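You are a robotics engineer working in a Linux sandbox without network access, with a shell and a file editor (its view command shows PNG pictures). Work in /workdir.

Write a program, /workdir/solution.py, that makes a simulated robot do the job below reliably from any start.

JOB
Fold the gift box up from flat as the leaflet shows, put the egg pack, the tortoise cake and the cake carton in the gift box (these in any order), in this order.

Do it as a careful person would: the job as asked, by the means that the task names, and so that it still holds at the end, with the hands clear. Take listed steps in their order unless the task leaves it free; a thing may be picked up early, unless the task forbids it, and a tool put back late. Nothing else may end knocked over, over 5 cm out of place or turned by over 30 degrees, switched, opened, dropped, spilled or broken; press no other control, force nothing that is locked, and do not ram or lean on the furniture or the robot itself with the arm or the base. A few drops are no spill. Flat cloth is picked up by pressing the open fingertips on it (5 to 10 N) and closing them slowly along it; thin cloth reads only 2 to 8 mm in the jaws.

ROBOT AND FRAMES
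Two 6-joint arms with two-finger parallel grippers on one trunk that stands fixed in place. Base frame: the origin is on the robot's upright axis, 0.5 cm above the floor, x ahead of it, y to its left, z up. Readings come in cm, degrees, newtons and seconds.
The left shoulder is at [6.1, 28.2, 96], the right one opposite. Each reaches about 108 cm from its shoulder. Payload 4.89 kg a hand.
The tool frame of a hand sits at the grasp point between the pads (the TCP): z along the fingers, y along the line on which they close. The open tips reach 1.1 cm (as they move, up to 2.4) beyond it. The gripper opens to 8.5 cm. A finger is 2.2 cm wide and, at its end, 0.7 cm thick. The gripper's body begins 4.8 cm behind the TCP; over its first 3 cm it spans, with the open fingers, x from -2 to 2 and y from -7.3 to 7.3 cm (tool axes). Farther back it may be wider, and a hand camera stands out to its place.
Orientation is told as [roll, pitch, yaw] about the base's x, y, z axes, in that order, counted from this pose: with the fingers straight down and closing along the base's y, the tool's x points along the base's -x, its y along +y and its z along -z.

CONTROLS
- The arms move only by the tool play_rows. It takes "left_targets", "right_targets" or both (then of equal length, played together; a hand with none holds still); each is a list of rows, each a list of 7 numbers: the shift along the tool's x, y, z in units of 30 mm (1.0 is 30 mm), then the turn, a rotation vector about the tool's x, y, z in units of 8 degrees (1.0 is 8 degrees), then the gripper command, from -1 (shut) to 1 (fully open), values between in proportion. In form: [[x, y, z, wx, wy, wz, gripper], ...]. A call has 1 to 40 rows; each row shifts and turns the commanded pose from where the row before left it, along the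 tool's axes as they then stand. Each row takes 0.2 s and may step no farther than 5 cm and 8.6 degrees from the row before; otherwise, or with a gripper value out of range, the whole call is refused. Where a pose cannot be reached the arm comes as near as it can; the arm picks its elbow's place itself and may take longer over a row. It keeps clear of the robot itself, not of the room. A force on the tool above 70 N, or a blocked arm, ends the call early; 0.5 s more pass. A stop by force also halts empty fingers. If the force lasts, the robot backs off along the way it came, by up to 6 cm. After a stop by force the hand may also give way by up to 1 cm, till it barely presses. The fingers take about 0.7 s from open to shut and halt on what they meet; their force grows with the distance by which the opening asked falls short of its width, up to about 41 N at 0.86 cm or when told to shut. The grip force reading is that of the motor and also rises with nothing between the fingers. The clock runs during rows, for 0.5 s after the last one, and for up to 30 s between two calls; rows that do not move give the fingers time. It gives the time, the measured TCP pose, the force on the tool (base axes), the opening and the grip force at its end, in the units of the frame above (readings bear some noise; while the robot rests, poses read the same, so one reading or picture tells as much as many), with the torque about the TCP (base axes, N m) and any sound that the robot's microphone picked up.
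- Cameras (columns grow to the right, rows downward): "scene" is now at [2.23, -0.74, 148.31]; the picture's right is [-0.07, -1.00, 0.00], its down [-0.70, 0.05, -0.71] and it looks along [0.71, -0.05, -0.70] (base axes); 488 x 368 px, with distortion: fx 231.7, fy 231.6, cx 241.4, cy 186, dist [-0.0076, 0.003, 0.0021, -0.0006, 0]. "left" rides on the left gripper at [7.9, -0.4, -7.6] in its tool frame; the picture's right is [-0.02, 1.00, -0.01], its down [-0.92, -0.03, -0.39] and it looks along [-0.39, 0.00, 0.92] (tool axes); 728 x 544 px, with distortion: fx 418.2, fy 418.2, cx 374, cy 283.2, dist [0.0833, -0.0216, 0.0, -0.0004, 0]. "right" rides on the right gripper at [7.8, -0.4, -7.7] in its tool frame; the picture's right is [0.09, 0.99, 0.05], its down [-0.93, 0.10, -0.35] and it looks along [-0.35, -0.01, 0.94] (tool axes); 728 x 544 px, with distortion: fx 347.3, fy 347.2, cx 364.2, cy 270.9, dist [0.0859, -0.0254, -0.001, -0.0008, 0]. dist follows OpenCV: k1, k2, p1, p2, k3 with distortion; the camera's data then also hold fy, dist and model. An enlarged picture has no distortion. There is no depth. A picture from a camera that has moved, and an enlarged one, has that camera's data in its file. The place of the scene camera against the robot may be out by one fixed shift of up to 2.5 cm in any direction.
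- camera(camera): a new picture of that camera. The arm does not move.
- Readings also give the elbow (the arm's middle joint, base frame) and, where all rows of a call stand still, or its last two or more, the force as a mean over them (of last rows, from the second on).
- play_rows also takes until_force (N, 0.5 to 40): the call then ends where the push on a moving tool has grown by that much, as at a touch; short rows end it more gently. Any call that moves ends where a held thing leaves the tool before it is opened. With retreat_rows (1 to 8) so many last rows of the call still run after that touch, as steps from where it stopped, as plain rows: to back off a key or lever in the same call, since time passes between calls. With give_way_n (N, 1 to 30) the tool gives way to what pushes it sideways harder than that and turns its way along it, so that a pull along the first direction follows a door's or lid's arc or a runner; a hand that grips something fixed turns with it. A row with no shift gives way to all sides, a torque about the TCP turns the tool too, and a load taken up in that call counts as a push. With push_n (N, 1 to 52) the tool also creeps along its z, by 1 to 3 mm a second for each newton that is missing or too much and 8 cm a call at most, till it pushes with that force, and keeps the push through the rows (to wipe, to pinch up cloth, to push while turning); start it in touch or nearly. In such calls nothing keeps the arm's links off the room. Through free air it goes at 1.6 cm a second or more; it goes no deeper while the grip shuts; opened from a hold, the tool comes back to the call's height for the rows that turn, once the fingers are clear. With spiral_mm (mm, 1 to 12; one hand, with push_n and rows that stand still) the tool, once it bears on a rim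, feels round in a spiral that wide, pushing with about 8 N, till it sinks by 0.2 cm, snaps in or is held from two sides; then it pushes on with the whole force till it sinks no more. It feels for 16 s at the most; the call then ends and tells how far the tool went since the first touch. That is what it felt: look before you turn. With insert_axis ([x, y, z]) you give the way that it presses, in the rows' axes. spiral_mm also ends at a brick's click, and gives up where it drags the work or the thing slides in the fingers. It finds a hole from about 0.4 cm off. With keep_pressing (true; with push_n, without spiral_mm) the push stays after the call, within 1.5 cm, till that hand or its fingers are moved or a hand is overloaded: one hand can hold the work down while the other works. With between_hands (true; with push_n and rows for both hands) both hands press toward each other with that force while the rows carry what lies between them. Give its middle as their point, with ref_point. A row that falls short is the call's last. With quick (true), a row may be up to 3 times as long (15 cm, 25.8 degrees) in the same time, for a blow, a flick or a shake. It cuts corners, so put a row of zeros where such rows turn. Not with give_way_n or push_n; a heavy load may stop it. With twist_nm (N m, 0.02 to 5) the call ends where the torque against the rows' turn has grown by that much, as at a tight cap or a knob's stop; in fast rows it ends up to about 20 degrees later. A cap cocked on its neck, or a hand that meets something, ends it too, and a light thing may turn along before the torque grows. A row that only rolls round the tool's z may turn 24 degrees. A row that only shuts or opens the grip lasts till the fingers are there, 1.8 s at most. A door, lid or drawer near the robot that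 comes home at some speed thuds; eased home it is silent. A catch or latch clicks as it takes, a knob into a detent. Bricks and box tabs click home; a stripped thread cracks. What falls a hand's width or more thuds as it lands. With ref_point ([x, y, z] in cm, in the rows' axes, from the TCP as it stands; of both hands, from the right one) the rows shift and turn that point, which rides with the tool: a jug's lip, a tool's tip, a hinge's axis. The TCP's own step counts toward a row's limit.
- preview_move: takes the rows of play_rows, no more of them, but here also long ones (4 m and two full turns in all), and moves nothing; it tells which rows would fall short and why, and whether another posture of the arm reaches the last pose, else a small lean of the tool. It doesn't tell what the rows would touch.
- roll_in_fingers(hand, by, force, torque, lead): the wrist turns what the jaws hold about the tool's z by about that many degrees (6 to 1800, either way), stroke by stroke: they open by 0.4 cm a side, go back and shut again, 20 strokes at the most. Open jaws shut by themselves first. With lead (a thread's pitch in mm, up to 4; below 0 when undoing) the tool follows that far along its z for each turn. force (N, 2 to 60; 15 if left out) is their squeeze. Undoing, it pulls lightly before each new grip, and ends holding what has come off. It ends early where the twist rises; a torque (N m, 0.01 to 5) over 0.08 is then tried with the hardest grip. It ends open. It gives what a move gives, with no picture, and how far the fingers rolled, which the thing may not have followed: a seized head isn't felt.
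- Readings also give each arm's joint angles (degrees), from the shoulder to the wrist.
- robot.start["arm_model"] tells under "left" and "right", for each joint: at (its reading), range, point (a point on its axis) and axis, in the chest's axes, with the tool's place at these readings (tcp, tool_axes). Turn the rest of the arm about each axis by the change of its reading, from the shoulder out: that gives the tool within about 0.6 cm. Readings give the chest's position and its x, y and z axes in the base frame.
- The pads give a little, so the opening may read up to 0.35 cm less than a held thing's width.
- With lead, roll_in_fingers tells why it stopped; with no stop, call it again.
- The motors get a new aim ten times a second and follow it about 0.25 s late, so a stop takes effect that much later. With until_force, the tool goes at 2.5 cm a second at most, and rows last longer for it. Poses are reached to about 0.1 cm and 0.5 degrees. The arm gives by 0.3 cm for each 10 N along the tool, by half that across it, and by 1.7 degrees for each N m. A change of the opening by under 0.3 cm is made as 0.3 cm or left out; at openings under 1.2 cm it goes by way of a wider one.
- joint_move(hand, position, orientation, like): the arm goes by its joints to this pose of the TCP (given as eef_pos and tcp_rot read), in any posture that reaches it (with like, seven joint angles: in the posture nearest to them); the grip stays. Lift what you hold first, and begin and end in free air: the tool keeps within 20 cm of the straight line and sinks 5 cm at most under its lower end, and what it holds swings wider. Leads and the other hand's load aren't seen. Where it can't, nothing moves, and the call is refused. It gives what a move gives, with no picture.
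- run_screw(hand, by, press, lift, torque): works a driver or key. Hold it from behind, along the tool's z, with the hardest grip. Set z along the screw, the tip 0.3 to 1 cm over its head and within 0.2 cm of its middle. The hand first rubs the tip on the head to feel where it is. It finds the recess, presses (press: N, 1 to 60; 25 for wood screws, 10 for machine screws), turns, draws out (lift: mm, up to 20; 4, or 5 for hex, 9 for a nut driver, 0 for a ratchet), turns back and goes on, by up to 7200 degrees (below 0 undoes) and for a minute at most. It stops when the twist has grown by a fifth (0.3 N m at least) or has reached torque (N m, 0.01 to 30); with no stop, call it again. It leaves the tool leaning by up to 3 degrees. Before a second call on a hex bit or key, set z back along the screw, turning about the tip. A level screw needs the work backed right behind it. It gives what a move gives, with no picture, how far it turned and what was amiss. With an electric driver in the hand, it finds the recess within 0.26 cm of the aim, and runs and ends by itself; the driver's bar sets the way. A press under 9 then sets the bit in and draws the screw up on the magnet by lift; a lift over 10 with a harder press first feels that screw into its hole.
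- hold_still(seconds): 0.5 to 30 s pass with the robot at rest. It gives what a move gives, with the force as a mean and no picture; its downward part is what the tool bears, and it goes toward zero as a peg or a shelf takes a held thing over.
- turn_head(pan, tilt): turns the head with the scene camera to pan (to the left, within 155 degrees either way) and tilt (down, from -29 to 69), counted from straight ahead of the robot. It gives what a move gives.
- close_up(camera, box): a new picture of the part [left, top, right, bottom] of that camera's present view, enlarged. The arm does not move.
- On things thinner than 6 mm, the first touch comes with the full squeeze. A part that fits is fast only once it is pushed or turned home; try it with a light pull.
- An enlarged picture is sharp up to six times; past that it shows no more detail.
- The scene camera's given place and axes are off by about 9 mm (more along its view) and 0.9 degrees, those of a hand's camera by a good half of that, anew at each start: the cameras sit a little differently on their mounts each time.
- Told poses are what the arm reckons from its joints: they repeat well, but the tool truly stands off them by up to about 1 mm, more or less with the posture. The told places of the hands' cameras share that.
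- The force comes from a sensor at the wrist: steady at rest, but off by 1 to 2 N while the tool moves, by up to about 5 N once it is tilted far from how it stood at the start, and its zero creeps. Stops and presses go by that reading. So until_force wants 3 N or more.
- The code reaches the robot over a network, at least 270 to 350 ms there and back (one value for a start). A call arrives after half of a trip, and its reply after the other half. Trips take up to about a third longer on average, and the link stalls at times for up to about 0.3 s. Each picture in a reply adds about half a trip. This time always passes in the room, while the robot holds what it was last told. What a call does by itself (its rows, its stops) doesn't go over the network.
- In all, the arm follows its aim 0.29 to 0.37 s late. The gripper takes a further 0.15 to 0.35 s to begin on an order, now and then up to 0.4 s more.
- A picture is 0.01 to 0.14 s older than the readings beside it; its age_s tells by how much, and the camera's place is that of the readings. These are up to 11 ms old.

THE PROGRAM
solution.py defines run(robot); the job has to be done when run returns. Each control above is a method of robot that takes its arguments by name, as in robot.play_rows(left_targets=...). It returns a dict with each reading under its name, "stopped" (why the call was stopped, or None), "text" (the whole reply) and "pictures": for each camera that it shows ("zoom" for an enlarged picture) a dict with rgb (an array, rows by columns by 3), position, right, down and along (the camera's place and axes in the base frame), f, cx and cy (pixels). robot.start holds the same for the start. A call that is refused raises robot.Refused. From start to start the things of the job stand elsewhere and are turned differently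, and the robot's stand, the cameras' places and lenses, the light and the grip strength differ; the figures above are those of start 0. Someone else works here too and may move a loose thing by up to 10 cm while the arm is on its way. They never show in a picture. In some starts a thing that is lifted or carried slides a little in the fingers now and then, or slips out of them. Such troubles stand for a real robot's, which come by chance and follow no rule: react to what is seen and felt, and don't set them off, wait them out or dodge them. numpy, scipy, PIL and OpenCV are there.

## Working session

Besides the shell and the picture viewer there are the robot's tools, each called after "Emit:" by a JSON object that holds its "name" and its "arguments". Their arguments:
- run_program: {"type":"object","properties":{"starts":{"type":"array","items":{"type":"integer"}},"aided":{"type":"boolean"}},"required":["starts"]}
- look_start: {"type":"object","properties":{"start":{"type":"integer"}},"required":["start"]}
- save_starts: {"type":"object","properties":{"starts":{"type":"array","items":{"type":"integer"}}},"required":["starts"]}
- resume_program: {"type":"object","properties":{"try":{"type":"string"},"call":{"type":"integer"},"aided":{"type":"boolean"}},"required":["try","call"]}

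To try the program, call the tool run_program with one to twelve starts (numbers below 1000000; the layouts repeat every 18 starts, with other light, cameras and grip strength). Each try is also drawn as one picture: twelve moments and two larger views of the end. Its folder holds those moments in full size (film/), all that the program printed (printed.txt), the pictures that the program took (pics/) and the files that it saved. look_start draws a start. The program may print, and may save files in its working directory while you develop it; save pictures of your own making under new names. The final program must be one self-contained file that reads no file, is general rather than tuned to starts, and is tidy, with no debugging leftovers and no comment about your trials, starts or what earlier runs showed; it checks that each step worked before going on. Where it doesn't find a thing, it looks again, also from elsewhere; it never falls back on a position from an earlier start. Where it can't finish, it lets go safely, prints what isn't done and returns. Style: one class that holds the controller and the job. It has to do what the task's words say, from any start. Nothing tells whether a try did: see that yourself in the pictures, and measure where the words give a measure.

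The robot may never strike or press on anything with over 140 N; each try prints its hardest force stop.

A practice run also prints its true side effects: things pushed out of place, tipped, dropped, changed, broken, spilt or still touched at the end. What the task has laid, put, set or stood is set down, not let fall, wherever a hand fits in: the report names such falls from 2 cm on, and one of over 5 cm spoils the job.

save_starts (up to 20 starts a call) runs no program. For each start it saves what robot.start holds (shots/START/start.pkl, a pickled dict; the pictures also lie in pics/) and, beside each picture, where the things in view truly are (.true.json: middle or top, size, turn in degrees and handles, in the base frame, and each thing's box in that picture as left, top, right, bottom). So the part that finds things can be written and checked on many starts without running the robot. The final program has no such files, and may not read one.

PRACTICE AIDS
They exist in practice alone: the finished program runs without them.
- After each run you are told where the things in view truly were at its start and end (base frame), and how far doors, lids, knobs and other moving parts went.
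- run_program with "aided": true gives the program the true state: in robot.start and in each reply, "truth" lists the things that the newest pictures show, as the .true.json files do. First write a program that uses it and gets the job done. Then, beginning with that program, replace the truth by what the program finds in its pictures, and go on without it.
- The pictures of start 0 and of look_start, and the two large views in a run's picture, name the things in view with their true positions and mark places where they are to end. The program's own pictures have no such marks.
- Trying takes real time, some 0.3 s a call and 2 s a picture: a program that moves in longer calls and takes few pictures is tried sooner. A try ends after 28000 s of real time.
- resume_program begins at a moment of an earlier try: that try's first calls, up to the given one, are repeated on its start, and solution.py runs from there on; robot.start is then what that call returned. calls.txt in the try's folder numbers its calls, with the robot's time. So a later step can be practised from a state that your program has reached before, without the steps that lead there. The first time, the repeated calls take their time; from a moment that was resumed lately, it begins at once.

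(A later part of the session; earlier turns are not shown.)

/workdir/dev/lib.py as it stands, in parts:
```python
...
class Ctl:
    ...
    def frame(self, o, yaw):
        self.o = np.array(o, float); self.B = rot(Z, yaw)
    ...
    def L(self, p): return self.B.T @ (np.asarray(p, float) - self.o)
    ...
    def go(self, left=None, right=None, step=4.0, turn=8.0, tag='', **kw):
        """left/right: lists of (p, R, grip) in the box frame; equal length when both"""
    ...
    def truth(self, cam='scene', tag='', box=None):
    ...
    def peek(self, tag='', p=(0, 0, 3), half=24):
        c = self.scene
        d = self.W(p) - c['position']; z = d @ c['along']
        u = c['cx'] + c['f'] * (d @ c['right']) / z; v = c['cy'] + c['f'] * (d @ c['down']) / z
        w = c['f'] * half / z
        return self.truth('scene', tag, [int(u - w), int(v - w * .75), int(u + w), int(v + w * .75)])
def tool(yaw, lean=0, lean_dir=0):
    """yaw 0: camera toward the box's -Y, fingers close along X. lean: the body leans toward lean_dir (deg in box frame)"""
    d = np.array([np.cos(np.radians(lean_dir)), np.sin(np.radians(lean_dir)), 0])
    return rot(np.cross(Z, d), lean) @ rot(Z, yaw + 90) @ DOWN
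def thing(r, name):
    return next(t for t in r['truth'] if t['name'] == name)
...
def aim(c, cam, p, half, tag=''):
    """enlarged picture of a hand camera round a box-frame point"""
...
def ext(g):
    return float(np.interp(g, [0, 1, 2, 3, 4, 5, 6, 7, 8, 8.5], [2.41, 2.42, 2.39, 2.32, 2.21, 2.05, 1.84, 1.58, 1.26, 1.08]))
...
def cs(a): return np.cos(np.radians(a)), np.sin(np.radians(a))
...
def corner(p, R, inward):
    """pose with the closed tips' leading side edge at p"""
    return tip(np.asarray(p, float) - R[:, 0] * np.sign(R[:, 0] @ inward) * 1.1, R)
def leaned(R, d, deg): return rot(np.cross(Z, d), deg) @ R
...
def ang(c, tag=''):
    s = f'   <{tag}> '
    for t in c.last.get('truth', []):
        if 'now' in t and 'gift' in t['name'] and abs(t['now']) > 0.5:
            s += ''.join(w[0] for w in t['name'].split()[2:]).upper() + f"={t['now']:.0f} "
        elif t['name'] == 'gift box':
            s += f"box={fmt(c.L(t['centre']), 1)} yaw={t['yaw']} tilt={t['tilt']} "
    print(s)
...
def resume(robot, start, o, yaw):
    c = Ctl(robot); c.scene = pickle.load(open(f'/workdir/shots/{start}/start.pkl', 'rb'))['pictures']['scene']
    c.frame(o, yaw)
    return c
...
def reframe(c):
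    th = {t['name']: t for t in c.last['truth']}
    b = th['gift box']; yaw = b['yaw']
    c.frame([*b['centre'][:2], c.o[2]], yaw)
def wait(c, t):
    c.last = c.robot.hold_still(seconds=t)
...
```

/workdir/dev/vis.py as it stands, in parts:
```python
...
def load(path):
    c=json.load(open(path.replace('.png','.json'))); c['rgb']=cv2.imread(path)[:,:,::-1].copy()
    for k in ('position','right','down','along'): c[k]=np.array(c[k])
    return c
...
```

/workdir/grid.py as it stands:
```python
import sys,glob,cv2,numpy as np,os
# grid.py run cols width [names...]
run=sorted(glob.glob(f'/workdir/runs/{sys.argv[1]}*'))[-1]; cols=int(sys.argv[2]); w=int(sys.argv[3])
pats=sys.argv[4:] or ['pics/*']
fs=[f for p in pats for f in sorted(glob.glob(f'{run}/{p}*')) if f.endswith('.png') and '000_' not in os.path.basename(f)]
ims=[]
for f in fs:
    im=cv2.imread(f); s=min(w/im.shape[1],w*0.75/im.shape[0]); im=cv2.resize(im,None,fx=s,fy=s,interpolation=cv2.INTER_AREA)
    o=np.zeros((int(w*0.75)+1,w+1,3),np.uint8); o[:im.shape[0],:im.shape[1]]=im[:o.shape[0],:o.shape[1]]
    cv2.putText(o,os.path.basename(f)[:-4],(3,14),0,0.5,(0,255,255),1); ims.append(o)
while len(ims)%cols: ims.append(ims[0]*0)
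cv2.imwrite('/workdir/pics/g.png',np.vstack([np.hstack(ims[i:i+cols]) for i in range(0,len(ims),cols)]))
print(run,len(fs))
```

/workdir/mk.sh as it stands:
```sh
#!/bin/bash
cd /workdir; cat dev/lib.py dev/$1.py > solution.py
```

```bash
cd /workdir && ls runs/018_start17 runs/018_start17/pics runs/018_start17/film && cat runs/018_start17/printed.txt && python3 -c "
import json
for t in json.load(open('shots/17/pics/000_scene.true.json'))['things']: print(t)
"
```

```text
runs/018_start17:
calls.txt
film
film.png
pics
printed.txt
solution.py

runs/018_start17/film:
00_0s.png
01_18s.png
02_31s.png
03_53s.png
04_67s.png
05_84s.png
06_100s.png
07_125s.png
08_142s.png
09_169s.png
10_189s.png
11_212s.png

runs/018_start17/pics:
000_left.json
000_left.png
000_right.json
000_right.png
000_scene.json
000_scene.png
052_zoom.json
052_zoom.png
064_zoom.json
064_zoom.png
120_zoom.json
120_zoom.png
[press]  | l p=(-4.07,2.96,2.79) F=(-7.3,-7.1,35.0) w=0.0
[edge]  | r p=(-2.98,-12.56,2.42) F=(-1.1,-7.5,3.2) w=0.0
[lifted]  | r p=(-2.93,-11.32,5.55) F=(-1.1,-0.4,-0.2) w=0.0
   <> box=(0.0,0.2,0.1) yaw=-83.0 tilt=0 
[edge]  | r p=(-3.02,-12.45,2.42) F=(-1.5,-7.7,3.4) w=0.0
[lifted]  | r p=(-3.01,-11.54,5.67) F=(-0.5,-10.6,7.3) w=0.0
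   <> box=(0.1,0.3,0.1) yaw=-83.0 tilt=0 FW=46 
   <> box=(0.1,0.3,0.1) yaw=-83.0 tilt=0 FW=20 
[over]  | r p=(3.05,-4.63,4.56) F=(0.1,-6.6,6.4) w=0.0
   <> box=(0.0,0.0,0.1) yaw=-82.0 tilt=0 FW=148 RFE=-24 LFE=-24 
   <> box=(0.0,0.0,0.1) yaw=-82.0 tilt=0 FW=87 RFE=-10 LFE=-10 
[press]  | l p=(-4.00,-2.17,2.78) F=(-3.6,-4.6,34.1) w=0.0
[edge]  | r p=(-2.92,12.63,2.43) F=(-1.0,8.2,0.2) w=0.0
[lifted]  | r p=(-2.90,11.69,5.78) F=(1.5,7.0,3.3) w=0.0
   <> box=(0.0,0.1,0.1) yaw=-82.0 tilt=0 FW=87 BW=48 LFE=-10 RFE=-10 
   <> box=(0.0,0.1,0.1) yaw=-82.0 tilt=0 FW=87 BW=20 LFE=-10 RFE=-10 
[over]  | r p=(2.99,4.65,4.68) F=(-0.2,3.7,6.0) w=0.0
   <> box=(0.0,0.0,0.1) yaw=-82.0 tilt=0 BW=145 FW=87 LFE=-10 RBE=-17 LBE=-17 RFE=-10 
   <> box=(0.0,0.0,0.1) yaw=-82.0 tilt=0 FW=87 BW=86 LFE=-10 RBE=-5 LBE=-5 RFE=-10 
   <> box=(0.0,0.0,0.1) yaw=-82.0 tilt=0 FW=87 BW=86 LOW=0 LFE=-10 LWT=-0 RBE=-5 LBE=-5 LIW=-0 ROW=0 RFE=-10 RWT=-0 
[ear]  | r p=(6.56,3.23,4.60) F=(0.3,-0.5,-0.2) w=0.0
   <> box=(0.0,0.0,0.1) yaw=-82.0 tilt=0 RBE=148 FW=87 BW=82 LFE=-10 RFE=-10 LBE=-5 
   <> box=(0.0,0.0,0.1) yaw=-83.0 tilt=0 FW=87 RBE=88 LFE=-10 BW=81 RFE=-10 LBE=-5 
[ear]  | r p=(6.52,-3.13,4.66) F=(0.3,0.2,-0.4) w=0.0
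   <> box=(0.0,0.1,0.1) yaw=-82.0 tilt=0 RFE=147 FW=84 RBE=88 LFE=-10 BW=81 LBE=-5 
   <> box=(0.0,0.1,0.1) yaw=-82.0 tilt=0 FW=82 RFE=87 LFE=-10 RBE=88 BW=81 LBE=-5 
   <> box=(0.0,0.1,0.1) yaw=-82.0 tilt=0 FW=82 LOW=0 LFE=-10 BW=81 LWT=-0 LBE=-5 RIW=-0 RFE=87 RWT=0 LIW=-0 RBE=88 
[] STOP in row 5 (left hand): the force on the tool passed its limit at 70  | l p=(-5.03,-0.11,2.84) F=(-1.9,-0.3,1.7) w=0.0
[press]  | l p=(-5.05,-0.12,2.78) F=(-7.4,-7.0,35.9) w=0.0
[edge]  | r p=(21.29,0.13,2.41) F=(6.4,-0.2,1.0) w=0.0
[lifted]  | r p=(17.21,0.09,6.93) F=(1.2,-1.2,0.9) w=0.0
   <> box=(-0.1,0.0,0.1) yaw=-82.0 tilt=0 RIW=10 RWT=11 ROW=39 FW=82 BW=81 RBE=88 RFE=87 LFE=-10 LBE=-5 
[edge]  | r p=(20.82,-0.04,2.49) F=(8.5,-1.8,2.4) w=0.0
[lifted]  | r p=(16.68,-0.01,6.88) F=(0.7,-1.5,1.1) w=0.0
   <> box=(-0.1,0.0,0.1) yaw=-82.0 tilt=0 RIW=7 RWT=8 ROW=45 FW=82 BW=81 RFE=87 RBE=88 LFE=-10 LBE=-5 
[edge]  | r p=(20.67,-0.02,2.44) F=(9.1,-2.4,3.0) w=0.0
[lifted]  | r p=(16.61,-0.03,6.80) F=(1.3,-1.9,1.7) w=0.0
   <> box=(-0.1,0.0,0.1) yaw=-82.0 tilt=0 RIW=7 RWT=8 ROW=46 FW=82 BW=81 RFE=87 RBE=88 LFE=-10 LBE=-5 
[edge]  | r p=(20.69,-0.01,2.54) F=(9.0,-1.9,3.5) w=0.0
[lifted]  | r p=(16.59,0.03,6.89) F=(0.9,-1.1,1.0) w=0.0
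   <> box=(-0.1,0.1,0.1) yaw=-82.0 tilt=0 RIW=6 RWT=7 ROW=46 FW=82 BW=81 RBE=88 RFE=87 LFE=-10 LBE=-5 
   <> box=(-0.1,0.1,0.1) yaw=-82.0 tilt=0 RIW=1 RWT=1 FW=82 BW=81 LFE=-10 LBE=-5 ROW=22 RFE=87 
   <> box=(-0.1,0.1,0.1) yaw=-82.0 tilt=0 RIW=1 LOW=0 RWT=1 FW=82 BW=81 LFE=-10 LBE=-5 LWT=-0 ROW=22 LIW=-0 RFE=87 
{'name': 'gift box', 'centre': [59.8, -19.8, 74.4], 'size': [19.1, 12.7, 0.2], 'yaw': -83.0, 'tilt': 0, 'foot_top_z': [74.3, 74.5], 'box': [262, 163, 318, 196]}
{'name': 'egg pack', 'centre': [66.4, 16.6, 77.4], 'size': [9.6, 4.9, 5.3], 'yaw': -122.0, 'tilt': 0, 'foot_top_z': [74.8, 80.1], 'box': [183, 162, 210, 181]}
{'name': 'gift box inside', 'top': [60.2, -19.8, 74.5], 'size': [15.2, 10.1], 'yaw': -83.0}
{'name': 'tortoise cake', 'centre': [56.6, 16.1, 76.0], 'size': [5.2, 5.2, 2.4], 'yaw': 60.0, 'tilt': 0, 'foot_top_z': [74.8, 77.2], 'box': [191, 186, 205, 199]}
{'name': 'cake carton', 'centre': [47.8, 18.0, 76.8], 'size': [7.4, 4.9, 4.0], 'yaw': -171.0, 'tilt': 0, 'foot_top_z': [74.8, 78.8], 'box': [181, 197, 200, 223]}
{'name': 'sweets tray', 'centre': [57.0, 17.0, 75.0], 'size': [15.6, 28.7, 1.4], 'yaw': -100.0, 'tilt': 0, 'foot_top_z': [74.3, 75.7], 'box': [164, 163, 220, 227]}
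{'name': 'gift box front wall', 'centre': [51.0, -21.0, 74.4], 'moves': 'turns', 'axis': [-0.13, 0.99, 0.0], 'pivot': [53.5, -20.6, 74.4], 'now': 0.0, 'shut_open': [90.0, 0.0], 'box': [271, 187, 324, 207]}
{'name': 'gift box right front ear', 'centre': [52.7, -33.0, 74.4], 'handles': [[53.4, -35.3, 74.4]], 'moves': 'turns', 'axis': [-0.99, -0.13, 0.0], 'pivot': [52.1, -30.2, 74.4], 'now': 0.0, 'shut_open': [90.0, 0.0], 'box': [319, 184, 337, 197]}
{'name': 'gift box right outer wall', 'centre': [61.4, -31.9, 74.4], 'moves': 'turns', 'axis': [-0.99, -0.13, 0.0], 'pivot': [61.1, -29.3, 74.4], 'now': 0.0, 'shut_open': [90.0, 0.0], 'box': [307, 161, 332, 187]}
{'name': 'gift box right wall top', 'centre': [61.8, -34.7, 74.4], 'moves': 'turns', 'axis': [-0.99, -0.13, 0.0], 'pivot': [61.7, -34.5, 74.4], 'now': 0.0, 'shut_open': [90.0, 0.0], 'box': [319, 162, 332, 183]}
{'name': 'gift box right inner wall', 'centre': [62.1, -37.5, 74.4], 'handles': [[62.4, -39.2, 74.4]], 'moves': 'turns', 'axis': [-0.99, -0.13, 0.0], 'pivot': [61.8, -34.9, 74.4], 'now': 0.0, 'shut_open': [90.0, 0.0], 'box': [320, 160, 344, 183]}
{'name': 'gift box left front ear', 'centre': [49.6, -8.9, 74.4], 'handles': [[49.6, -6.5, 74.4]], 'moves': 'turns', 'axis': [0.99, 0.13, 0.0], 'pivot': [49.7, -11.7, 74.4], 'now': 0.0, 'shut_open': [90.0, 0.0], 'box': [256, 197, 275, 208]}
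{'name': 'gift box left inner wall', 'centre': [57.5, -2.1, 74.4], 'handles': [[57.3, -0.4, 74.4]], 'moves': 'turns', 'axis': [0.99, 0.13, 0.0], 'pivot': [57.9, -4.7, 74.4], 'now': 0.0, 'shut_open': [90.0, 0.0], 'box': [236, 175, 256, 201]}
{'name': 'gift box left outer wall', 'centre': [58.3, -7.7, 74.4], 'moves': 'turns', 'axis': [0.99, 0.13, 0.0], 'pivot': [58.6, -10.3, 74.4], 'now': 0.0, 'shut_open': [90.0, 0.0], 'box': [249, 172, 271, 199]}
{'name': 'gift box back wall', 'centre': [68.7, -18.7, 74.4], 'moves': 'turns', 'axis': [0.13, -0.99, 0.0], 'pivot': [66.1, -19.0, 74.4], 'now': 0.0, 'shut_open': [90.0, 0.0], 'box': [259, 155, 306, 172]}
{'name': 'gift box right back ear', 'centre': [70.1, -30.7, 74.4], 'handles': [[70.0, -33.1, 74.4]], 'moves': 'turns', 'axis': [-0.99, -0.13, 0.0], 'pivot': [70.0, -27.9, 74.4], 'now': 0.0, 'shut_open': [90.0, 0.0], 'box': [302, 154, 318, 164]}
```

View /workdir/start0/pics/000_scene.png

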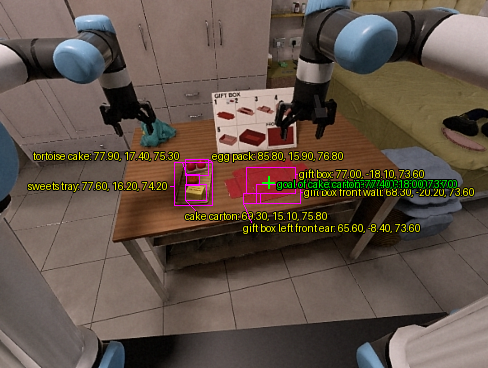

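View /workdir/runs/018_start17/pics/120_zoom.png

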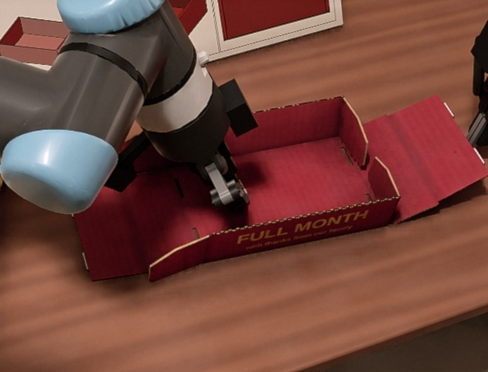

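```bash
cd /workdir && cat >> dev/lib.py <<'EOF'

def sweep(c, h, sx, R, a0=18):
    out = X * sx
    d = lambda a: out * cs(a)[0] + Z * cs(a)[1]
    Q = leaned(R, out, 15)
    o = out * 9.59; t = out * 9.4 + Z * 5.45
    c.go(**{h: [corner(o + 10.7 * d(a) - Z * 1.5, Q, -out) for a in np.linspace(a0, 96, 14)]}, tag='up'); ang(c)
    c.go(**{h: [corner(t + 4.0 * d(a), Q, -out) for a in np.linspace(110, 175, 6)]}, tag='over'); ang(c)
    c.peek(p=(sx * 9, 0, 3), half=12)
    wait(c, 5)
    c.go(**{h: [corner(t + 4.0 * d(140), Q, -out), corner(out * 10 + Z * 9, Q, -out), corner(out * 17 + Z * 9, Q, -out)]}, step=2, tag='off'); ang(c)
def straddle(sx, R, xin, xout, z):
    g = xout - xin
    return (X * sx * (xin + xout) / 2 + Z * (z + ext(g)), R, g)
EOF
cat > dev/e11.py <<'EOF'
def run(robot):
    c = resume(robot, 17, [60.4, -19.8, 74.3], -82.3)
    wait(c, 0.5); reframe(c); ang(c)
    sweep(c, 'right', 1, tool(90))
    c.peek(p=(9, 0, 3), half=12)
    R = tool(0)
    S = lambda *a: straddle(1, R, *a)
    c.go(right=[S(17, 22, 8)])
    c.go(right=[S(11, 16, 8), S(8, 13.5, 7.6), S(6.5, 12, 6.6), S(6, 11.5, 5.5)], step=1, tag='a'); ang(c)
    c.go(right=[S(6, 11.3, 4.5), S(6, 9.8, 4.2)], step=0.5, tag='b'); ang(c)
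    c.peek(p=(9, 0, 3), half=12)
    c.go(right=[S(6.4, 9.8, 3.2)], step=0.5, tag='c'); ang(c)
    c.go(right=[S(7.4, 9.8, 2.0)], step=0.5, tag='d'); ang(c)
    aim(c, 'right', (8, 0, 3), 8)
    c.go(right=[S(8.3, 9.75, 1.4)], step=0.5, tag='e'); ang(c)
    c.go(right=[S(9.36, 9.36, 1.4)] * 4, step=0.5, tag='f'); ang(c)
    print(c.last['text'][-600:])
    c.go(right=[S(8, 10.7, 1.4)] * 3 + [S(8, 10.7, 8)], step=2, tag='g'); ang(c)
    c.peek(p=(9, 0, 3), half=12)
EOF
./mk.sh e11
```

```text
(no output)
```

Emit:
{"name": "resume_program", "arguments": {"try": "018_start17", "call": 92, "aided": true}}

```text
start 17: the program ran to its end; ended at 251 s after 19 calls; force stops 1, the hardest at 70 N; side effects: month box is still touched; picture: runs/019_start17/film.png
truly, at the start (base frame, cm): gift box middle [59.8, -19.8, 74.4], turned -83.0 degrees; egg pack middle [66.4, 16.6, 77.4], turned -122.0 degrees; gift box inside top [60.2, -19.8, 74.5], turned -83.0 degrees; tortoise cake middle [56.6, 16.1, 76.0], turned 60.0 degrees; cake carton middle [47.8, 18.0, 76.8], turned -171.0 degrees; sweets tray middle [57.0, 17.0, 75.0], turned -100.0 degrees; gift box front wall middle [51.0, -21.0, 74.4], turned to 0.0 degrees (shut 90.0, open 0.0); gift box right front ear middle [52.7, -33.0, 74.4], turned to 0.0 degrees (shut 90.0, open 0.0); gift box right outer wall middle [61.4, -31.9, 74.4], turned to 0.0 degrees (shut 90.0, open 0.0); gift box right wall top middle [61.8, -34.7, 74.4], turned to 0.0 degrees (shut 90.0, open 0.0); gift box right inner wall middle [62.1, -37.5, 74.4], turned to 0.0 degrees (shut 90.0, open 0.0); gift box left front ear middle [49.6, -8.9, 74.4], turned to 0.0 degrees (shut 90.0, open 0.0); gift box left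 inner wall middle [57.5, -2.1, 74.4], turned to 0.0 degrees (shut 90.0, open 0.0); gift box left outer wall middle [58.3, -7.7, 74.4], turned to 0.0 degrees (shut 90.0, open 0.0); gift box back wall middle [68.7, -18.7, 74.4], turned to 0.0 degrees (shut 90.0, open 0.0); gift box right back ear middle [70.1, -30.7, 74.4], turned to 0.0 degrees (shut 90.0, open 0.0)
truly, at the end (base frame, cm): gift box middle [60.4, -19.9, 74.4], turned -82.0 degrees; egg pack middle [66.4, 16.6, 77.4], turned -122.0 degrees; gift box inside top [60.8, -19.8, 74.5], turned -82.0 degrees; tortoise cake middle [56.6, 16.1, 76.0], turned 60.0 degrees; cake carton middle [47.8, 18.0, 76.8], turned -171.0 degrees; gift box right wall top middle [61.7, -29.2, 79.7], turned to 82.7 degrees (shut 90.0, open 0.0); gift box right inner wall middle [61.6, -28.9, 77.1], turned to 96.5 degrees (shut 90.0, open 0.0); gift box right outer wall middle [61.7, -29.4, 77.0], turned to 89.5 degrees (shut 90.0, open 0.0); gift box left outer wall middle [58.8, -7.8, 74.4], turned to 0.0 degrees (shut 90.0, open 0.0); gift box front wall middle [53.9, -20.7, 77.0], turned to 86.3 degrees (shut 90.0, open 0.0); gift box back wall middle [66.9, -19.0, 77.0], turned to 86.3 degrees (shut 90.0, open 0.0); gift box right back ear middle [65.3, -28.6, 77.1], turned to 89.5 degrees (shut 90.0, open 0.0); gift box right front ear middle [58.0, -29.6, 77.1], turned to 89.5 degrees (shut 90.0, open 0.0); gift box left front ear middle [51.8, -8.8, 76.8], turned to -10.2 degrees (shut 90.0, open 0.0); gift box left back ear middle [65.4, -6.9, 76.9], turned to -4.7 degrees (shut 90.0, open 0.0); gift box left wall top middle [58.4, -5.0, 74.4], turned to -0.0 degrees (shut 90.0, open 0.0)
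truly, parts that move: gift box front wall turns from 90 (shut) to 0 (open) degrees: 0 at the start, 0 to 147.5 on the way, 86.3 at the end; gift box right front ear turns from 90 (shut) to 0 (open) degrees: 0 at the start, -24 to 147 on the way, 89.5 at the end; gift box right outer wall turns from 90 (shut) to 0 (open) degrees: 0 at the start, 0 to 92.3 on the way, 89.5 at the end; gift box right wall top turns from 90 (shut) to 0 (open) degrees: 0 at the start, 0 to 101.7 on the way, 82.7 at the end; gift box right inner wall turns from 90 (shut) to 0 (open) degrees: 0 at the start, 0 to 103 on the way, 96.5 at the end; gift box left front ear turns from 90 (shut) to 0 (open) degrees: 0 at the start, -24 to 0 on the way, -10.2 at the end; gift box left inner wall turns from 90 (shut) to 0 (open) degrees: 0 at the start, 0 to 0 on the way, -0 at the end; gift box left outer wall turns from 90 (shut) to 0 (open) degrees: 0 at the start, 0 to 0 on the way, 0 at the end
RFE=105 FW=82 BW=81 LFE=-10 LBE=-5 
   <> box=(0.0,0.0,0.1) yaw=-82.0 tilt=0 RIW=25 RWT=66 ROW=92 RBE=102 RFE=105 LOW=0 FW=82 BW=81 LFE=-10 LBE=-5 LWT=-0 
[off]  | r p=(18.66,-0.06,10.93) F=(-0.5,-1.0,1.0) w=0.0
   <> box=(0.0,0.0,0.1) yaw=-82.0 tilt=0 RIW=12 FW=83 BW=82 RWT=38 LFE=-10 LBE=-5 ROW=52 RBE=88 RFE=87 
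   <> box=(0.0,0.0,0.1) yaw=-82.0 tilt=0 RIW=12 LOW=0 FW=83 BW=82 RWT=38 LFE=-10 LBE=-5 LWT=-0 ROW=52 RBE=88 RFE=87 
[a]  | r p=(8.76,-0.10,7.36) F=(1.2,-0.2,2.0) w=5.47
   <> box=(0.1,-0.0,0.1) yaw=-82.0 tilt=0 RWT=70 RIW=22 ROW=91 RFE=94 RBE=94 FW=83 BW=83 LFE=-10 LBE=-5 
[b]  | r p=(7.96,-0.04,6.35) F=(0.3,-0.3,0.8) w=3.81
   <> box=(0.1,-0.0,0.1) yaw=-82.0 tilt=0 RWT=87 RIW=26 ROW=89 RBE=91 RFE=91 FW=84 BW=84 LFE=-10 LBE=-5 
   <> box=(0.1,-0.0,0.1) yaw=-82.0 tilt=0 RWT=87 RIW=26 ROW=89 RBE=91 RFE=91 LOW=0 FW=84 BW=84 LFE=-10 LBE=-5 LWT=-0 
[c]  | r p=(8.13,-0.01,5.41) F=(-0.3,0.2,1.8) w=3.4
   <> box=(0.1,-0.0,0.1) yaw=-82.0 tilt=0 RWT=98 RIW=31 ROW=89 RBE=91 RFE=91 FW=86 BW=86 LFE=-10 LBE=-5 
[d]  | r p=(8.66,0.00,4.37) F=(1.2,-0.7,3.1) w=2.19
   <> box=(0.1,-0.0,0.1) yaw=-82.0 tilt=0 RWT=102 RIW=52 ROW=90 RBE=91 RFE=91 FW=86 BW=86 LFE=-10 LBE=-5 
   <> box=(0.1,-0.0,0.1) yaw=-82.0 tilt=0 RWT=101 RIW=50 ROW=90 RBE=91 RFE=90 LOW=0 FW=86 BW=86 LFE=-10 LBE=-5 LWT=-0 
[e]  | r p=(8.94,-0.00,4.03) F=(-6.7,-2.7,8.1) w=1.77
   <> box=(0.1,-0.0,0.1) yaw=-82.0 tilt=0 RIW=63 RWT=100 ROW=89 RBE=90 RFE=90 FW=86 BW=86 LFE=-10 LBE=-5 
[f]  | r p=(9.34,-0.00,4.09) F=(-3.4,-4.5,8.7) w=0.88
   <> box=(0.1,-0.0,0.1) yaw=-82.0 tilt=0 RIW=103 RWT=73 ROW=90 RBE=90 RFE=90 FW=86 BW=86 LFE=-10 LBE=-5 
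eft_elbow: [33.0, 25.1, 124.1]
right_eef_pos: [61.7, -29.05, 78.39]
right_tcp_rot: [0.3, -0.2, 7.9]
right_contact_force: [-4.9, 2.7, 8.7]
right_mean force: [-4.01, 7.54, 9.04]
right_moment: [0.03, 0.04, -0.01]
right_grip_width: 0.88
right_grasp_force: 11.7
right_joint angles: [-0.7, 29.5, 0.0, 111.6, 141.2, 89.6, -8.6]
right_elbow: [26.9, -41.52, 132.99]
right joints allow a turn about the tool's z of: [180.0, -160.0]
chest position: [-0.08, 0.04, 96.01]
chest axes: [[1.0, 0.0, 0.001], [0.0, 1.0, -0.0004], [-0.001, 0.0004, 1.0]]
head pan, tilt: [-6.8, 52.6]
stops so far: 1, the hardest at 70 N
[g]  | r p=(9.40,-0.04,10.22) F=(0.1,-0.5,-0.1) w=2.75
   <> box=(0.1,-0.0,0.1) yaw=-82.0 tilt=0 RWT=83 RIW=97 ROW=90 FW=86 BW=86 RBE=90 RFE=90 LFE=-10 LBE=-5 
   <> box=(0.1,-0.0,0.1) yaw=-82.0 tilt=0 RWT=83 RIW=96 ROW=90 LOW=0 FW=86 BW=86 RBE=90 RFE=90 LFE=-10 LBE=-5 LWT=-0
```

```bash
cd /workdir && head -8 runs/019*/printed.txt; python3 grid.py 019 3 480
```

```text
   <> box=(0.0,0.0,0.1) yaw=-82.0 tilt=0 RIW=1 RWT=1 FW=82 BW=81 LFE=-10 LBE=-5 ROW=22 RFE=87 
[up]  | r p=(10.21,-0.09,11.10) F=(0.9,-0.8,0.7) w=0.0
   <> box=(0.0,0.0,0.1) yaw=-82.0 tilt=0 RIW=8 RWT=9 FW=82 ROW=91 BW=81 RBE=91 RFE=91 LFE=-10 LBE=-5 
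[over]  | r p=(7.16,-0.07,8.09) F=(1.6,-0.7,9.9) w=0.0
   <> box=(0.0,0.0,0.1) yaw=-82.0 tilt=0 RIW=25 RWT=66 ROW=92 RBE=102 RFE=105 FW=82 BW=81 LFE=-10 LBE=-5 
   <> box=(0.0,0.0,0.1) yaw=-82.0 tilt=0 RIW=25 RWT=66 ROW=92 RBE=102 RFE=105 LOW=0 FW=82 BW=81 LFE=-10 LBE=-5 LWT=-0 
[off]  | r p=(18.66,-0.06,10.93) F=(-0.5,-1.0,1.0) w=0.0
   <> box=(0.0,0.0,0.1) yaw=-82.0 tilt=0 RIW=12 FW=83 BW=82 RWT=38 LFE=-10 LBE=-5 ROW=52 RBE=88 RFE=87 
/workdir/runs/019_start17 6
```

View /workdir/pics/g.png

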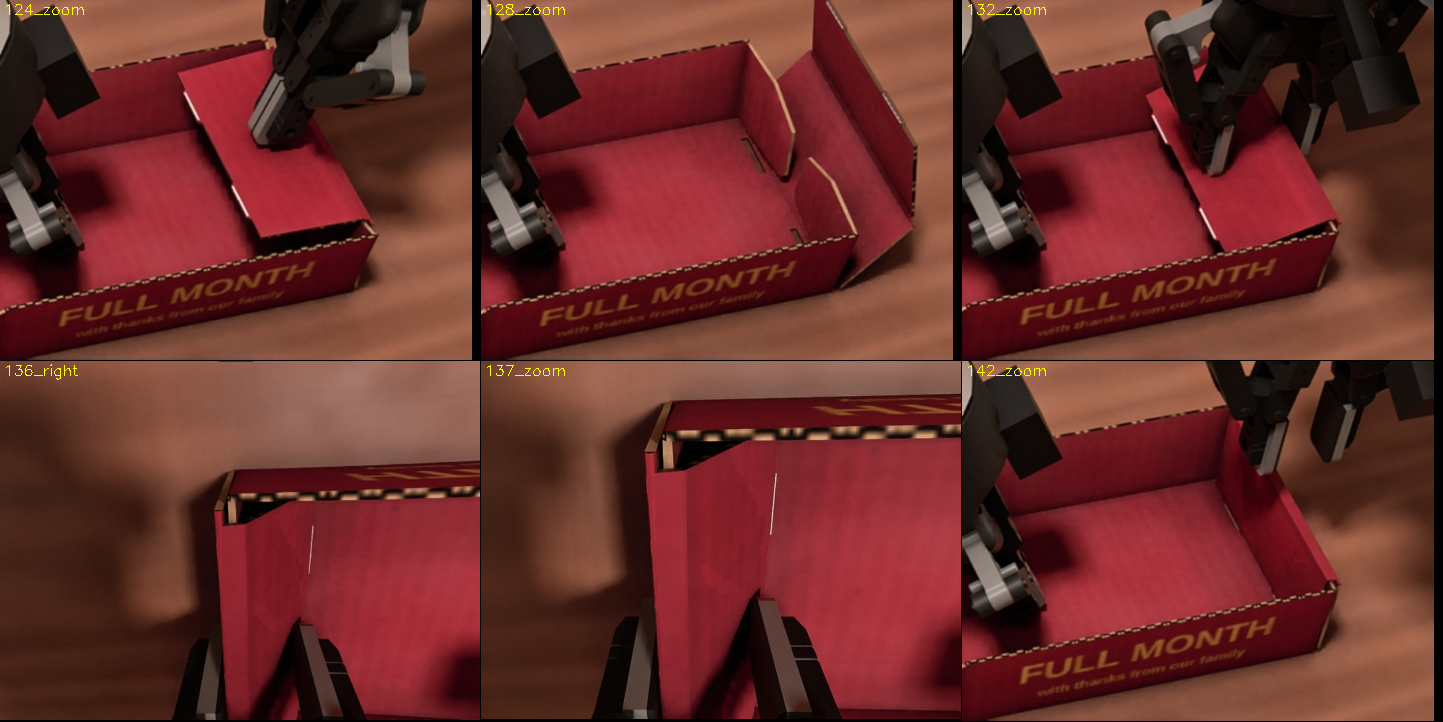

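Emit:
{"name": "save_starts", "arguments": {"starts": [18,19,20,21,22,23,24,25,26,27,28,29,30,31,32,33,34,35]}}

```text
shots/18: start.pkl, pics/000_scene.true.json, pics/000_right.true.json, pics/000_left.true.json
shots/19: start.pkl, pics/000_scene.true.json, pics/000_right.true.json, pics/000_left.true.json
shots/20: start.pkl, pics/000_scene.true.json, pics/000_right.true.json, pics/000_left.true.json
shots/21: start.pkl, pics/000_scene.true.json, pics/000_right.true.json, pics/000_left.true.json
shots/22: start.pkl, pics/000_scene.true.json, pics/000_right.true.json, pics/000_left.true.json
shots/23: start.pkl, pics/000_scene.true.json, pics/000_right.true.json, pics/000_left.true.json
shots/24: start.pkl, pics/000_scene.true.json, pics/000_right.true.json, pics/000_left.true.json
shots/25: start.pkl, pics/000_scene.true.json, pics/000_right.true.json, pics/000_left.true.json
shots/26: start.pkl, pics/000_scene.true.json, pics/000_right.true.json, pics/000_left.true.json
shots/27: start.pkl, pics/000_scene.true.json, pics/000_right.true.json, pics/000_left.true.json
shots/28: start.pkl, pics/000_scene.true.json, pics/000_right.true.json, pics/000_left.true.json
shots/29: start.pkl, pics/000_scene.true.json, pics/000_right.true.json, pics/000_left.true.json
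shots/30: start.pkl, pics/000_scene.true.json, pics/000_right.true.json, pics/000_left.true.json
shots/31: start.pkl, pics/000_scene.true.json, pics/000_right.true.json, pics/000_left.true.json
shots/32: start.pkl, pics/000_scene.true.json, pics/000_right.true.json, pics/000_left.true.json
shots/33: start.pkl, pics/000_scene.true.json, pics/000_right.true.json, pics/000_left.true.json
shots/34: start.pkl, pics/000_scene.true.json, pics/000_right.true.json, pics/000_left.true.json
shots/35: start.pkl, pics/000_scene.true.json, pics/000_right.true.json, pics/000_left.true.json
```

```bash
cd /workdir && cat > summ2.py <<'EOF'
import json,glob,pickle,numpy as np,sys
def things(s):
    th={}
    for c in ['scene','left','right']:
        for t in json.load(open(f'shots/{s}/pics/000_{c}.true.json'))['things']:
            th[t['name']]=t
    return th
if __name__=='__main__':
  for s0 in range(18):
    for s in (s0,s0+18):
        th=things(s); b=th['gift box']
        d=lambda p:(round(np.hypot(p[0]-6,p[1]-42)),round(np.hypot(p[0]-6,p[1]+42)))
        print(s,b['centre'],b['size'][:2],b['yaw'],d(b['centre']),'|',*[f"{th[n]['centre'][:2]}{th[n]['size'][:2]}{th[n]['yaw']:.0f}{d(th[n]['centre'])}".replace(' ','') if n in th else None for n in ('cake carton','egg pack')])
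EOF
python3 summ2.py; python3 -c "
import pickle
st=pickle.load(open('shots/17/start.pkl','rb'))
for h in ('left','right'):
    m=st['arm_model'][h]
    print(m)
"
```

```text
0 [77.0, -18.1, 73.6] [19.1, 12.7] -76.0 (93, 75) | [69.3,15.1][7.0,4.6]74(69,85) [85.8,15.9][9.9,5.1]106(84,99)
18 [77.0, -18.1, 73.6] [19.1, 12.7] -76.0 (93, 75) | [69.3,15.1][7.0,4.6]74(69,85) [85.8,15.9][9.9,5.1]106(84,99)
1 [84.1, -18.1, 73.8] [19.1, 12.7] -79.0 (99, 82) | [70.2,11.1][8.0,5.4]94(71,83) [86.4,17.6][10.1,5.2]-54(84,100)
19 [84.1, -18.1, 73.8] [19.1, 12.7] -79.0 (99, 82) | [70.2,11.1][8.0,5.4]94(71,83) [86.4,17.6][10.1,5.2]-54(84,100)
2 [79.9, -20.3, 73.6] [19.1, 12.7] -57.0 (97, 77) | [55.3,13.4][8.0,5.3]113(57,74) [71.8,16.9][10.3,5.2]118(70,88)
20 [79.9, -20.3, 73.6] [19.1, 12.7] -57.0 (97, 77) | [55.3,13.4][8.0,5.3]113(57,74) [71.8,16.9][10.3,5.2]118(70,88)
3 [42.8, -9.6, 73.3] [19.1, 12.7] -87.0 (63, 49) | [36.4,26.2][7.2,4.8]100(34,75) [51.9,23.9][9.8,5.0]-99(49,80)
21 [42.8, -9.6, 73.3] [19.1, 12.7] -87.0 (63, 49) | [36.4,26.2][7.2,4.8]100(34,75) [51.9,23.9][9.8,5.0]-99(49,80)
4 [47.8, -19.3, 73.7] [19.1, 12.7] -81.0 (74, 48) | [36.0,10.9][7.3,4.9]-75(43,61) [52.0,17.8][9.3,4.7]-76(52,75)
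22 [47.8, -19.3, 73.7] [19.1, 12.7] -81.0 (74, 48) | [36.0,10.9][7.3,4.9]-75(43,61) [52.0,17.8][9.3,4.7]-76(52,75)
5 [48.5, -25.5, 73.9] [19.1, 12.7] -105.0 (80, 46) | [53.9,6.7][7.6,5.1]73(60,68) [68.9,3.5][9.4,4.8]77(74,78)
23 [48.5, -25.5, 73.9] [19.1, 12.7] -105.0 (80, 46) | [53.9,6.7][7.6,5.1]73(60,68) [68.9,3.5][9.4,4.8]77(74,78)
6 [48.7, -20.3, 75.0] [19.1, 12.7] -94.0 (76, 48) | [46.3,10.5][7.4,4.9]-67(51,66) [62.9,18.4][9.3,4.8]107(62,83)
24 [48.7, -20.3, 75.0] [19.1, 12.7] -94.0 (76, 48) | [46.3,10.5][7.4,4.9]-67(51,66) [62.9,18.4][9.3,4.8]107(62,83)
7 [50.8, -22.1, 74.2] [19.1, 12.7] -80.0 (78, 49) | [37.8,13.7][7.9,5.2]65(43,64) [54.1,18.3][9.7,4.9]-56(54,77)
25 [50.8, -22.1, 74.2] [19.1, 12.7] -80.0 (78, 49) | [37.8,13.7][7.9,5.2]65(43,64) [54.1,18.3][9.7,4.9]-56(54,77)
8 [55.9, -11.0, 74.8] [19.1, 12.7] -77.0 (73, 59) | [44.1,25.6][7.6,5.1]154(41,78) [61.2,25.7][9.1,4.6]100(58,87)
26 [55.9, -11.0, 74.8] [19.1, 12.7] -77.0 (73, 59) | [44.1,25.6][7.6,5.1]154(41,78) [61.2,25.7][9.1,4.6]100(58,87)
9 [64.9, -17.8, 73.6] [19.1, 12.7] -87.0 (84, 64) | [56.0,16.6][7.3,4.9]-102(56,77) [72.0,11.8][9.4,4.8]-88(73,85)
27 [64.9, -17.8, 73.6] [19.1, 12.7] -87.0 (84, 64) | [56.0,16.6][7.3,4.9]-102(56,77) [72.0,11.8][9.4,4.8]-88(73,85)
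10 [53.7, -19.0, 75.1] [19.1, 12.7] -100.0 (77, 53) | [52.6,19.5][7.4,4.9]99(52,77) [69.2,17.3][9.1,4.6]86(68,87)
28 [53.7, -19.0, 75.1] [19.1, 12.7] -100.0 (77, 53) | [52.6,19.5][7.4,4.9]99(52,77) [69.2,17.3][9.1,4.6]86(68,87)
11 [52.1, -17.8, 73.8] [19.1, 12.7] -95.0 (76, 52) | [50.1,15.9][7.0,4.6]-77(51,73) [67.0,17.7][10.1,5.1]90(66,85)
29 [52.1, -17.8, 73.8] [19.1, 12.7] -95.0 (76, 52) | [50.1,15.9][7.0,4.6]-77(51,73) [67.0,17.7][10.1,5.1]90(66,85)
12 [51.8, -23.7, 74.5] [19.1, 12.7] -87.0 (80, 49) | [46.9,13.5][8.0,5.3]161(50,69) [62.8,5.7][9.4,4.8]76(67,74)
30 [51.8, -23.7, 74.5] [19.1, 12.7] -87.0 (80, 49) | [46.9,13.5][8.0,5.3]161(50,69) [62.8,5.7][9.4,4.8]76(67,74)
13 [60.8, -18.4, 73.4] [19.1, 12.7] -98.0 (82, 60) | [57.3,19.6][7.5,5.0]-83(56,80) [77.3,17.0][9.8,5.0]92(76,93)
31 [60.8, -18.4, 73.4] [19.1, 12.7] -98.0 (82, 60) | [57.3,19.6][7.5,5.0]-83(56,80) [77.3,17.0][9.8,5.0]92(76,93)
14 [45.5, -13.2, 73.2] [19.1, 12.7] -87.0 (68, 49) | [34.1,20.7][6.9,4.6]17(35,69) [51.8,21.6][10.1,5.1]121(50,78)
32 [45.5, -13.2, 73.2] [19.1, 12.7] -87.0 (68, 49) | [34.1,20.7][6.9,4.6]17(35,69) [51.8,21.6][10.1,5.1]121(50,78)
15 [42.2, -35.9, 73.9] [19.1, 12.7] -101.0 (86, 37) | [39.3,-5.0][6.9,4.6]84(58,50) [58.1,-1.6][10.3,5.3]-75(68,66)
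33 [42.2, -35.9, 73.9] [19.1, 12.7] -101.0 (86, 37) | [39.3,-5.0][6.9,4.6]84(58,50) [58.1,-1.6][10.3,5.3]-75(68,66)
16 [47.8, -15.2, 74.4] [19.1, 12.7] -87.0 (71, 50) | [42.5,24.2][7.4,4.9]-128(41,76) [59.5,19.8][10.5,5.4]88(58,82)
34 [47.8, -15.3, 74.4] [19.1, 12.7] -87.0 (71, 50) | [42.5,24.2][7.4,4.9]-128(41,76) [59.5,19.7][10.5,5.4]88(58,82)
17 [59.8, -19.8, 74.4] [19.1, 12.7] -83.0 (82, 58) | [47.8,18.0][7.4,4.9]-171(48,73) [66.4,16.6][9.6,4.9]-122(66,84)
35 [59.8, -19.8, 74.4] [19.1, 12.7] -83.0 (82, 58) | [47.8,18.0][7.4,4.9]-171(48,73) [66.4,16.6][9.6,4.9]-122(66,84)
{'at': [7.72, 6.25, 0.0, 95.94, 102.2, 90.0, 7.74], 'range': [[-170.0, 170.0], [-95.0, 112.0], [0.0, 0.0], [2.0, 164.0], [-66.0, 273.0], [-170.0, 170.0], [-175.0, 175.0]], 'point': [[6.0, 42.0, 0.0], [4.15, 28.33, 0.0], [4.15, 28.33, 0.0], [10.49, 40.68, 42.25], [48.46, 35.53, 33.97], [46.75, 22.95, 33.97], [56.66, 21.61, 23.97]], 'axis': [[0.0, 0.0, -1.0], [0.1344, 0.9909, 0.0], [0.0, 0.0, 0.0], [0.1344, 0.9909, 0.0], [-0.1344, -0.9909, 0.0], [0.9909, -0.1344, 0.0001], [-0.0001, 0.0, 1.0]], 'slides': [False, False, False, False, False, False, False], 'tcp': [56.67, 21.61, 9.77], 'tool_axes': [[-1.0, -0.0002, -0.0001], [-0.0002, 1.0, 0.0], [0.0001, 0.0, -1.0]]}
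{'at': [3.5, -5.66, 0.0, 103.78, 98.11, 90.01, 3.51], 'range': [[-170.0, 170.0], [-95.0, 112.0], [0.0, 0.0], [2.0, 164.0], [-66.0, 273.0], [-170.0, 170.0], [-175.0, 175.0]], 'point': [[6.0, -42.0, 0.0], [5.16, -28.23, 0.0], [5.16, -28.23, 0.0], [1.78, -41.56, 42.29], [40.51, -39.19, 36.75], [39.73, -26.51, 36.75], [49.71, -25.9, 26.75]], 'axis': [[0.0, 0.0, 1.0], [-0.0611, 0.9981, 0.0], [0.0, 0.0, 0.0], [-0.0611, 0.9981, 0.0], [0.0611, -0.9981, 0.0], [-0.9981, -0.0611, 0.0001], [-0.0001, -0.0003, -1.0]], 'slides': [False, False, False, False, False, False, False], 'tcp': [49.71, -25.91, 12.55], 'tool_axes': [[-1.0, 0.0002, 0.0001], [0.0002, 1.0, -0.0003], [-0.0001, -0.0003, -1.0]]}
```

```bash
cd /workdir && python3 - <<'EOF'
import pickle
for s in range(0,36):
    st=pickle.load(open(f'shots/{s}/start.pkl','rb'))
    print(s,[(st['pictures'][c]['rgb'].shape[1], round(st['pictures'][c]['f'])) for c in ('scene','left','right')],end='; ' if s%2==0 else '\n')
print(st['pictures']['left'].keys()); print(st['text'][:1500]); print(st.keys())
EOF
cat > dev/e12.py <<'EOF'
def run(robot):
    c = Ctl(robot); c.scene = robot.start['pictures']['scene']
    th = {t['name']: t for t in robot.start['truth']}
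    c.frame([0, 0, 74.3], -90)
    t = c.L(th['sweets tray']['centre'])
    c.go(left=[((t[0], t[1] - 2, 22), tool(0), 8.5)]); c.truth('left')
    for name, tipz in (('tortoise cake', 0.9), ('cake carton', 1.8), ('egg pack', 1.2)):
        t = th[name]; p = c.L(t['centre']); w = t['size'][1]
        yaw = (t['yaw'] + 90) % 180 - 90 if name != 'tortoise cake' else 0
        R = tool(yaw)
        at = lambda z, g: ((p[0], p[1], z + ext(w)), R, g)
        c.go(left=[at(12, 8.5)]); c.truth('left')
        c.go(left=[at(8, w + 1.5), at(tipz, w + 1.5), at(tipz, w + 0.62)], step=2)
        g = w + 0.62
        for i in range(6):
            g -= 0.31
            c.go(left=[at(tipz, g)])
            a = c.last['left_grip_width'], c.last['left_grasp_force']
            wait(c, 0.5)
            print(name, w, round(g, 2), a, c.last['left_grip_width'], c.last['left_grasp_force'], c.last['left_mean force'])
            if c.last['left_grasp_force'] > 3: break
        c.truth('left')
        c.go(left=[at(tipz + 1.5, g)], step=0.5); wait(c, 1)
        print('   up', c.last['left_grip_width'], c.last['left_grasp_force'], c.last['left_mean force'], c.last['stopped'], thing(c.truth('left'), name)['centre'], t['centre'])
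        c.go(left=[at(tipz, g), at(tipz, w + 1.5), at(tipz, w + 1.5)], step=0.5)
        c.go(left=[at(12, w + 1.5)])
EOF
./mk.sh e12
```

```text
0 [(488, 232), (728, 418), (728, 347)]; 1 [(488, 220), (728, 382), (728, 438)]
2 [(488, 212), (728, 430), (728, 388)]; 3 [(488, 244), (728, 362), (728, 385)]
4 [(488, 255), (728, 432), (728, 405)]; 5 [(488, 251), (728, 398), (728, 412)]
6 [(488, 223), (728, 359), (728, 397)]; 7 [(488, 224), (728, 368), (728, 402)]
8 [(488, 263), (728, 384), (728, 426)]; 9 [(488, 243), (728, 338), (728, 382)]
10 [(488, 254), (728, 344), (728, 400)]; 11 [(488, 203), (728, 371), (728, 363)]
12 [(488, 264), (728, 397), (728, 352)]; 13 [(488, 205), (728, 376), (728, 384)]
14 [(488, 194), (728, 403), (728, 388)]; 15 [(488, 211), (728, 358), (728, 365)]
16 [(488, 241), (728, 334), (728, 396)]; 17 [(488, 239), (728, 384), (728, 416)]
18 [(488, 209), (728, 340), (728, 377)]; 19 [(488, 208), (728, 393), (728, 407)]
20 [(488, 226), (728, 428), (728, 340)]; 21 [(488, 260), (728, 357), (728, 382)]
22 [(488, 198), (728, 363), (728, 409)]; 23 [(488, 191), (728, 434), (728, 408)]
24 [(488, 234), (728, 430), (728, 428)]; 25 [(488, 190), (728, 389), (728, 426)]
26 [(488, 198), (728, 412), (728, 400)]; 27 [(488, 206), (728, 394), (728, 407)]
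28 [(488, 260), (728, 429), (728, 428)]; 29 [(488, 223), (728, 431), (728, 439)]
30 [(488, 238), (728, 399), (728, 418)]; 31 [(488, 198), (728, 417), (728, 357)]
32 [(488, 227), (728, 373), (728, 380)]; 33 [(488, 210), (728, 357), (728, 428)]
34 [(488, 236), (728, 416), (728, 352)]; 35 [(488, 243), (728, 410), (728, 374)]
dict_keys(['position', 'right', 'down', 'along', 'f', 'cx', 'cy', 'fy', 'dist', 'model', 'age_s', 'rgb'])
t: 0.0
left_eef_pos: [67.39, 21.66, 104.25]
left_tcp_rot: [0.0, 0.0, 0.0]
left_contact_force: [0.0, 0.0, 0.0]
left_moment: [0.0, 0.0, 0.0]
left_grip_width: 8.51
left_grasp_force: 0.1
left_joint angles: [6.4, 20.3, 0.0, 80.5, 100.9, 90.0, 6.4]
left_elbow: [20.6, 39.69, 135.91]
right_eef_pos: [49.3, -26.66, 109.96]
right_tcp_rot: [0.0, 0.0, 0.0]
right_contact_force: [0.0, 0.0, 0.0]
right_moment: [0.0, 0.0, 0.0]
right_grip_width: 8.51
right_grasp_force: 0.1
right_joint angles: [2.5, -6.9, 0.0, 102.8, 96.0, 90.0, 2.6]
right_elbow: [0.9, -41.51, 138.2]
chest position: [-0.01, 0.0, 96.01]
chest axes: [[1.0, 0.0001, 0.0], [-0.0001, 1.0, 0.0], [0.0, 0.0, 1.0]]
head pan, tilt: [0.5, 50.5]
dict_keys(['stopped', 'text', 't', 'left_eef_pos', 'left_tcp_rot', 'left_contact_force', 'left_moment', 'left_grip_width', 'left_grasp_force', 'left_joint angles', 'left_elbow', 'right_eef_pos', 'right_tcp_rot', 'right_contact_force', 'right_moment', 'right_grip_width', 'right_grasp_force', 'right_joint angles', 'right_elbow', 'chest position', 'chest axes', 'head pan, tilt', 'pictures', 'arm_model'])
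```

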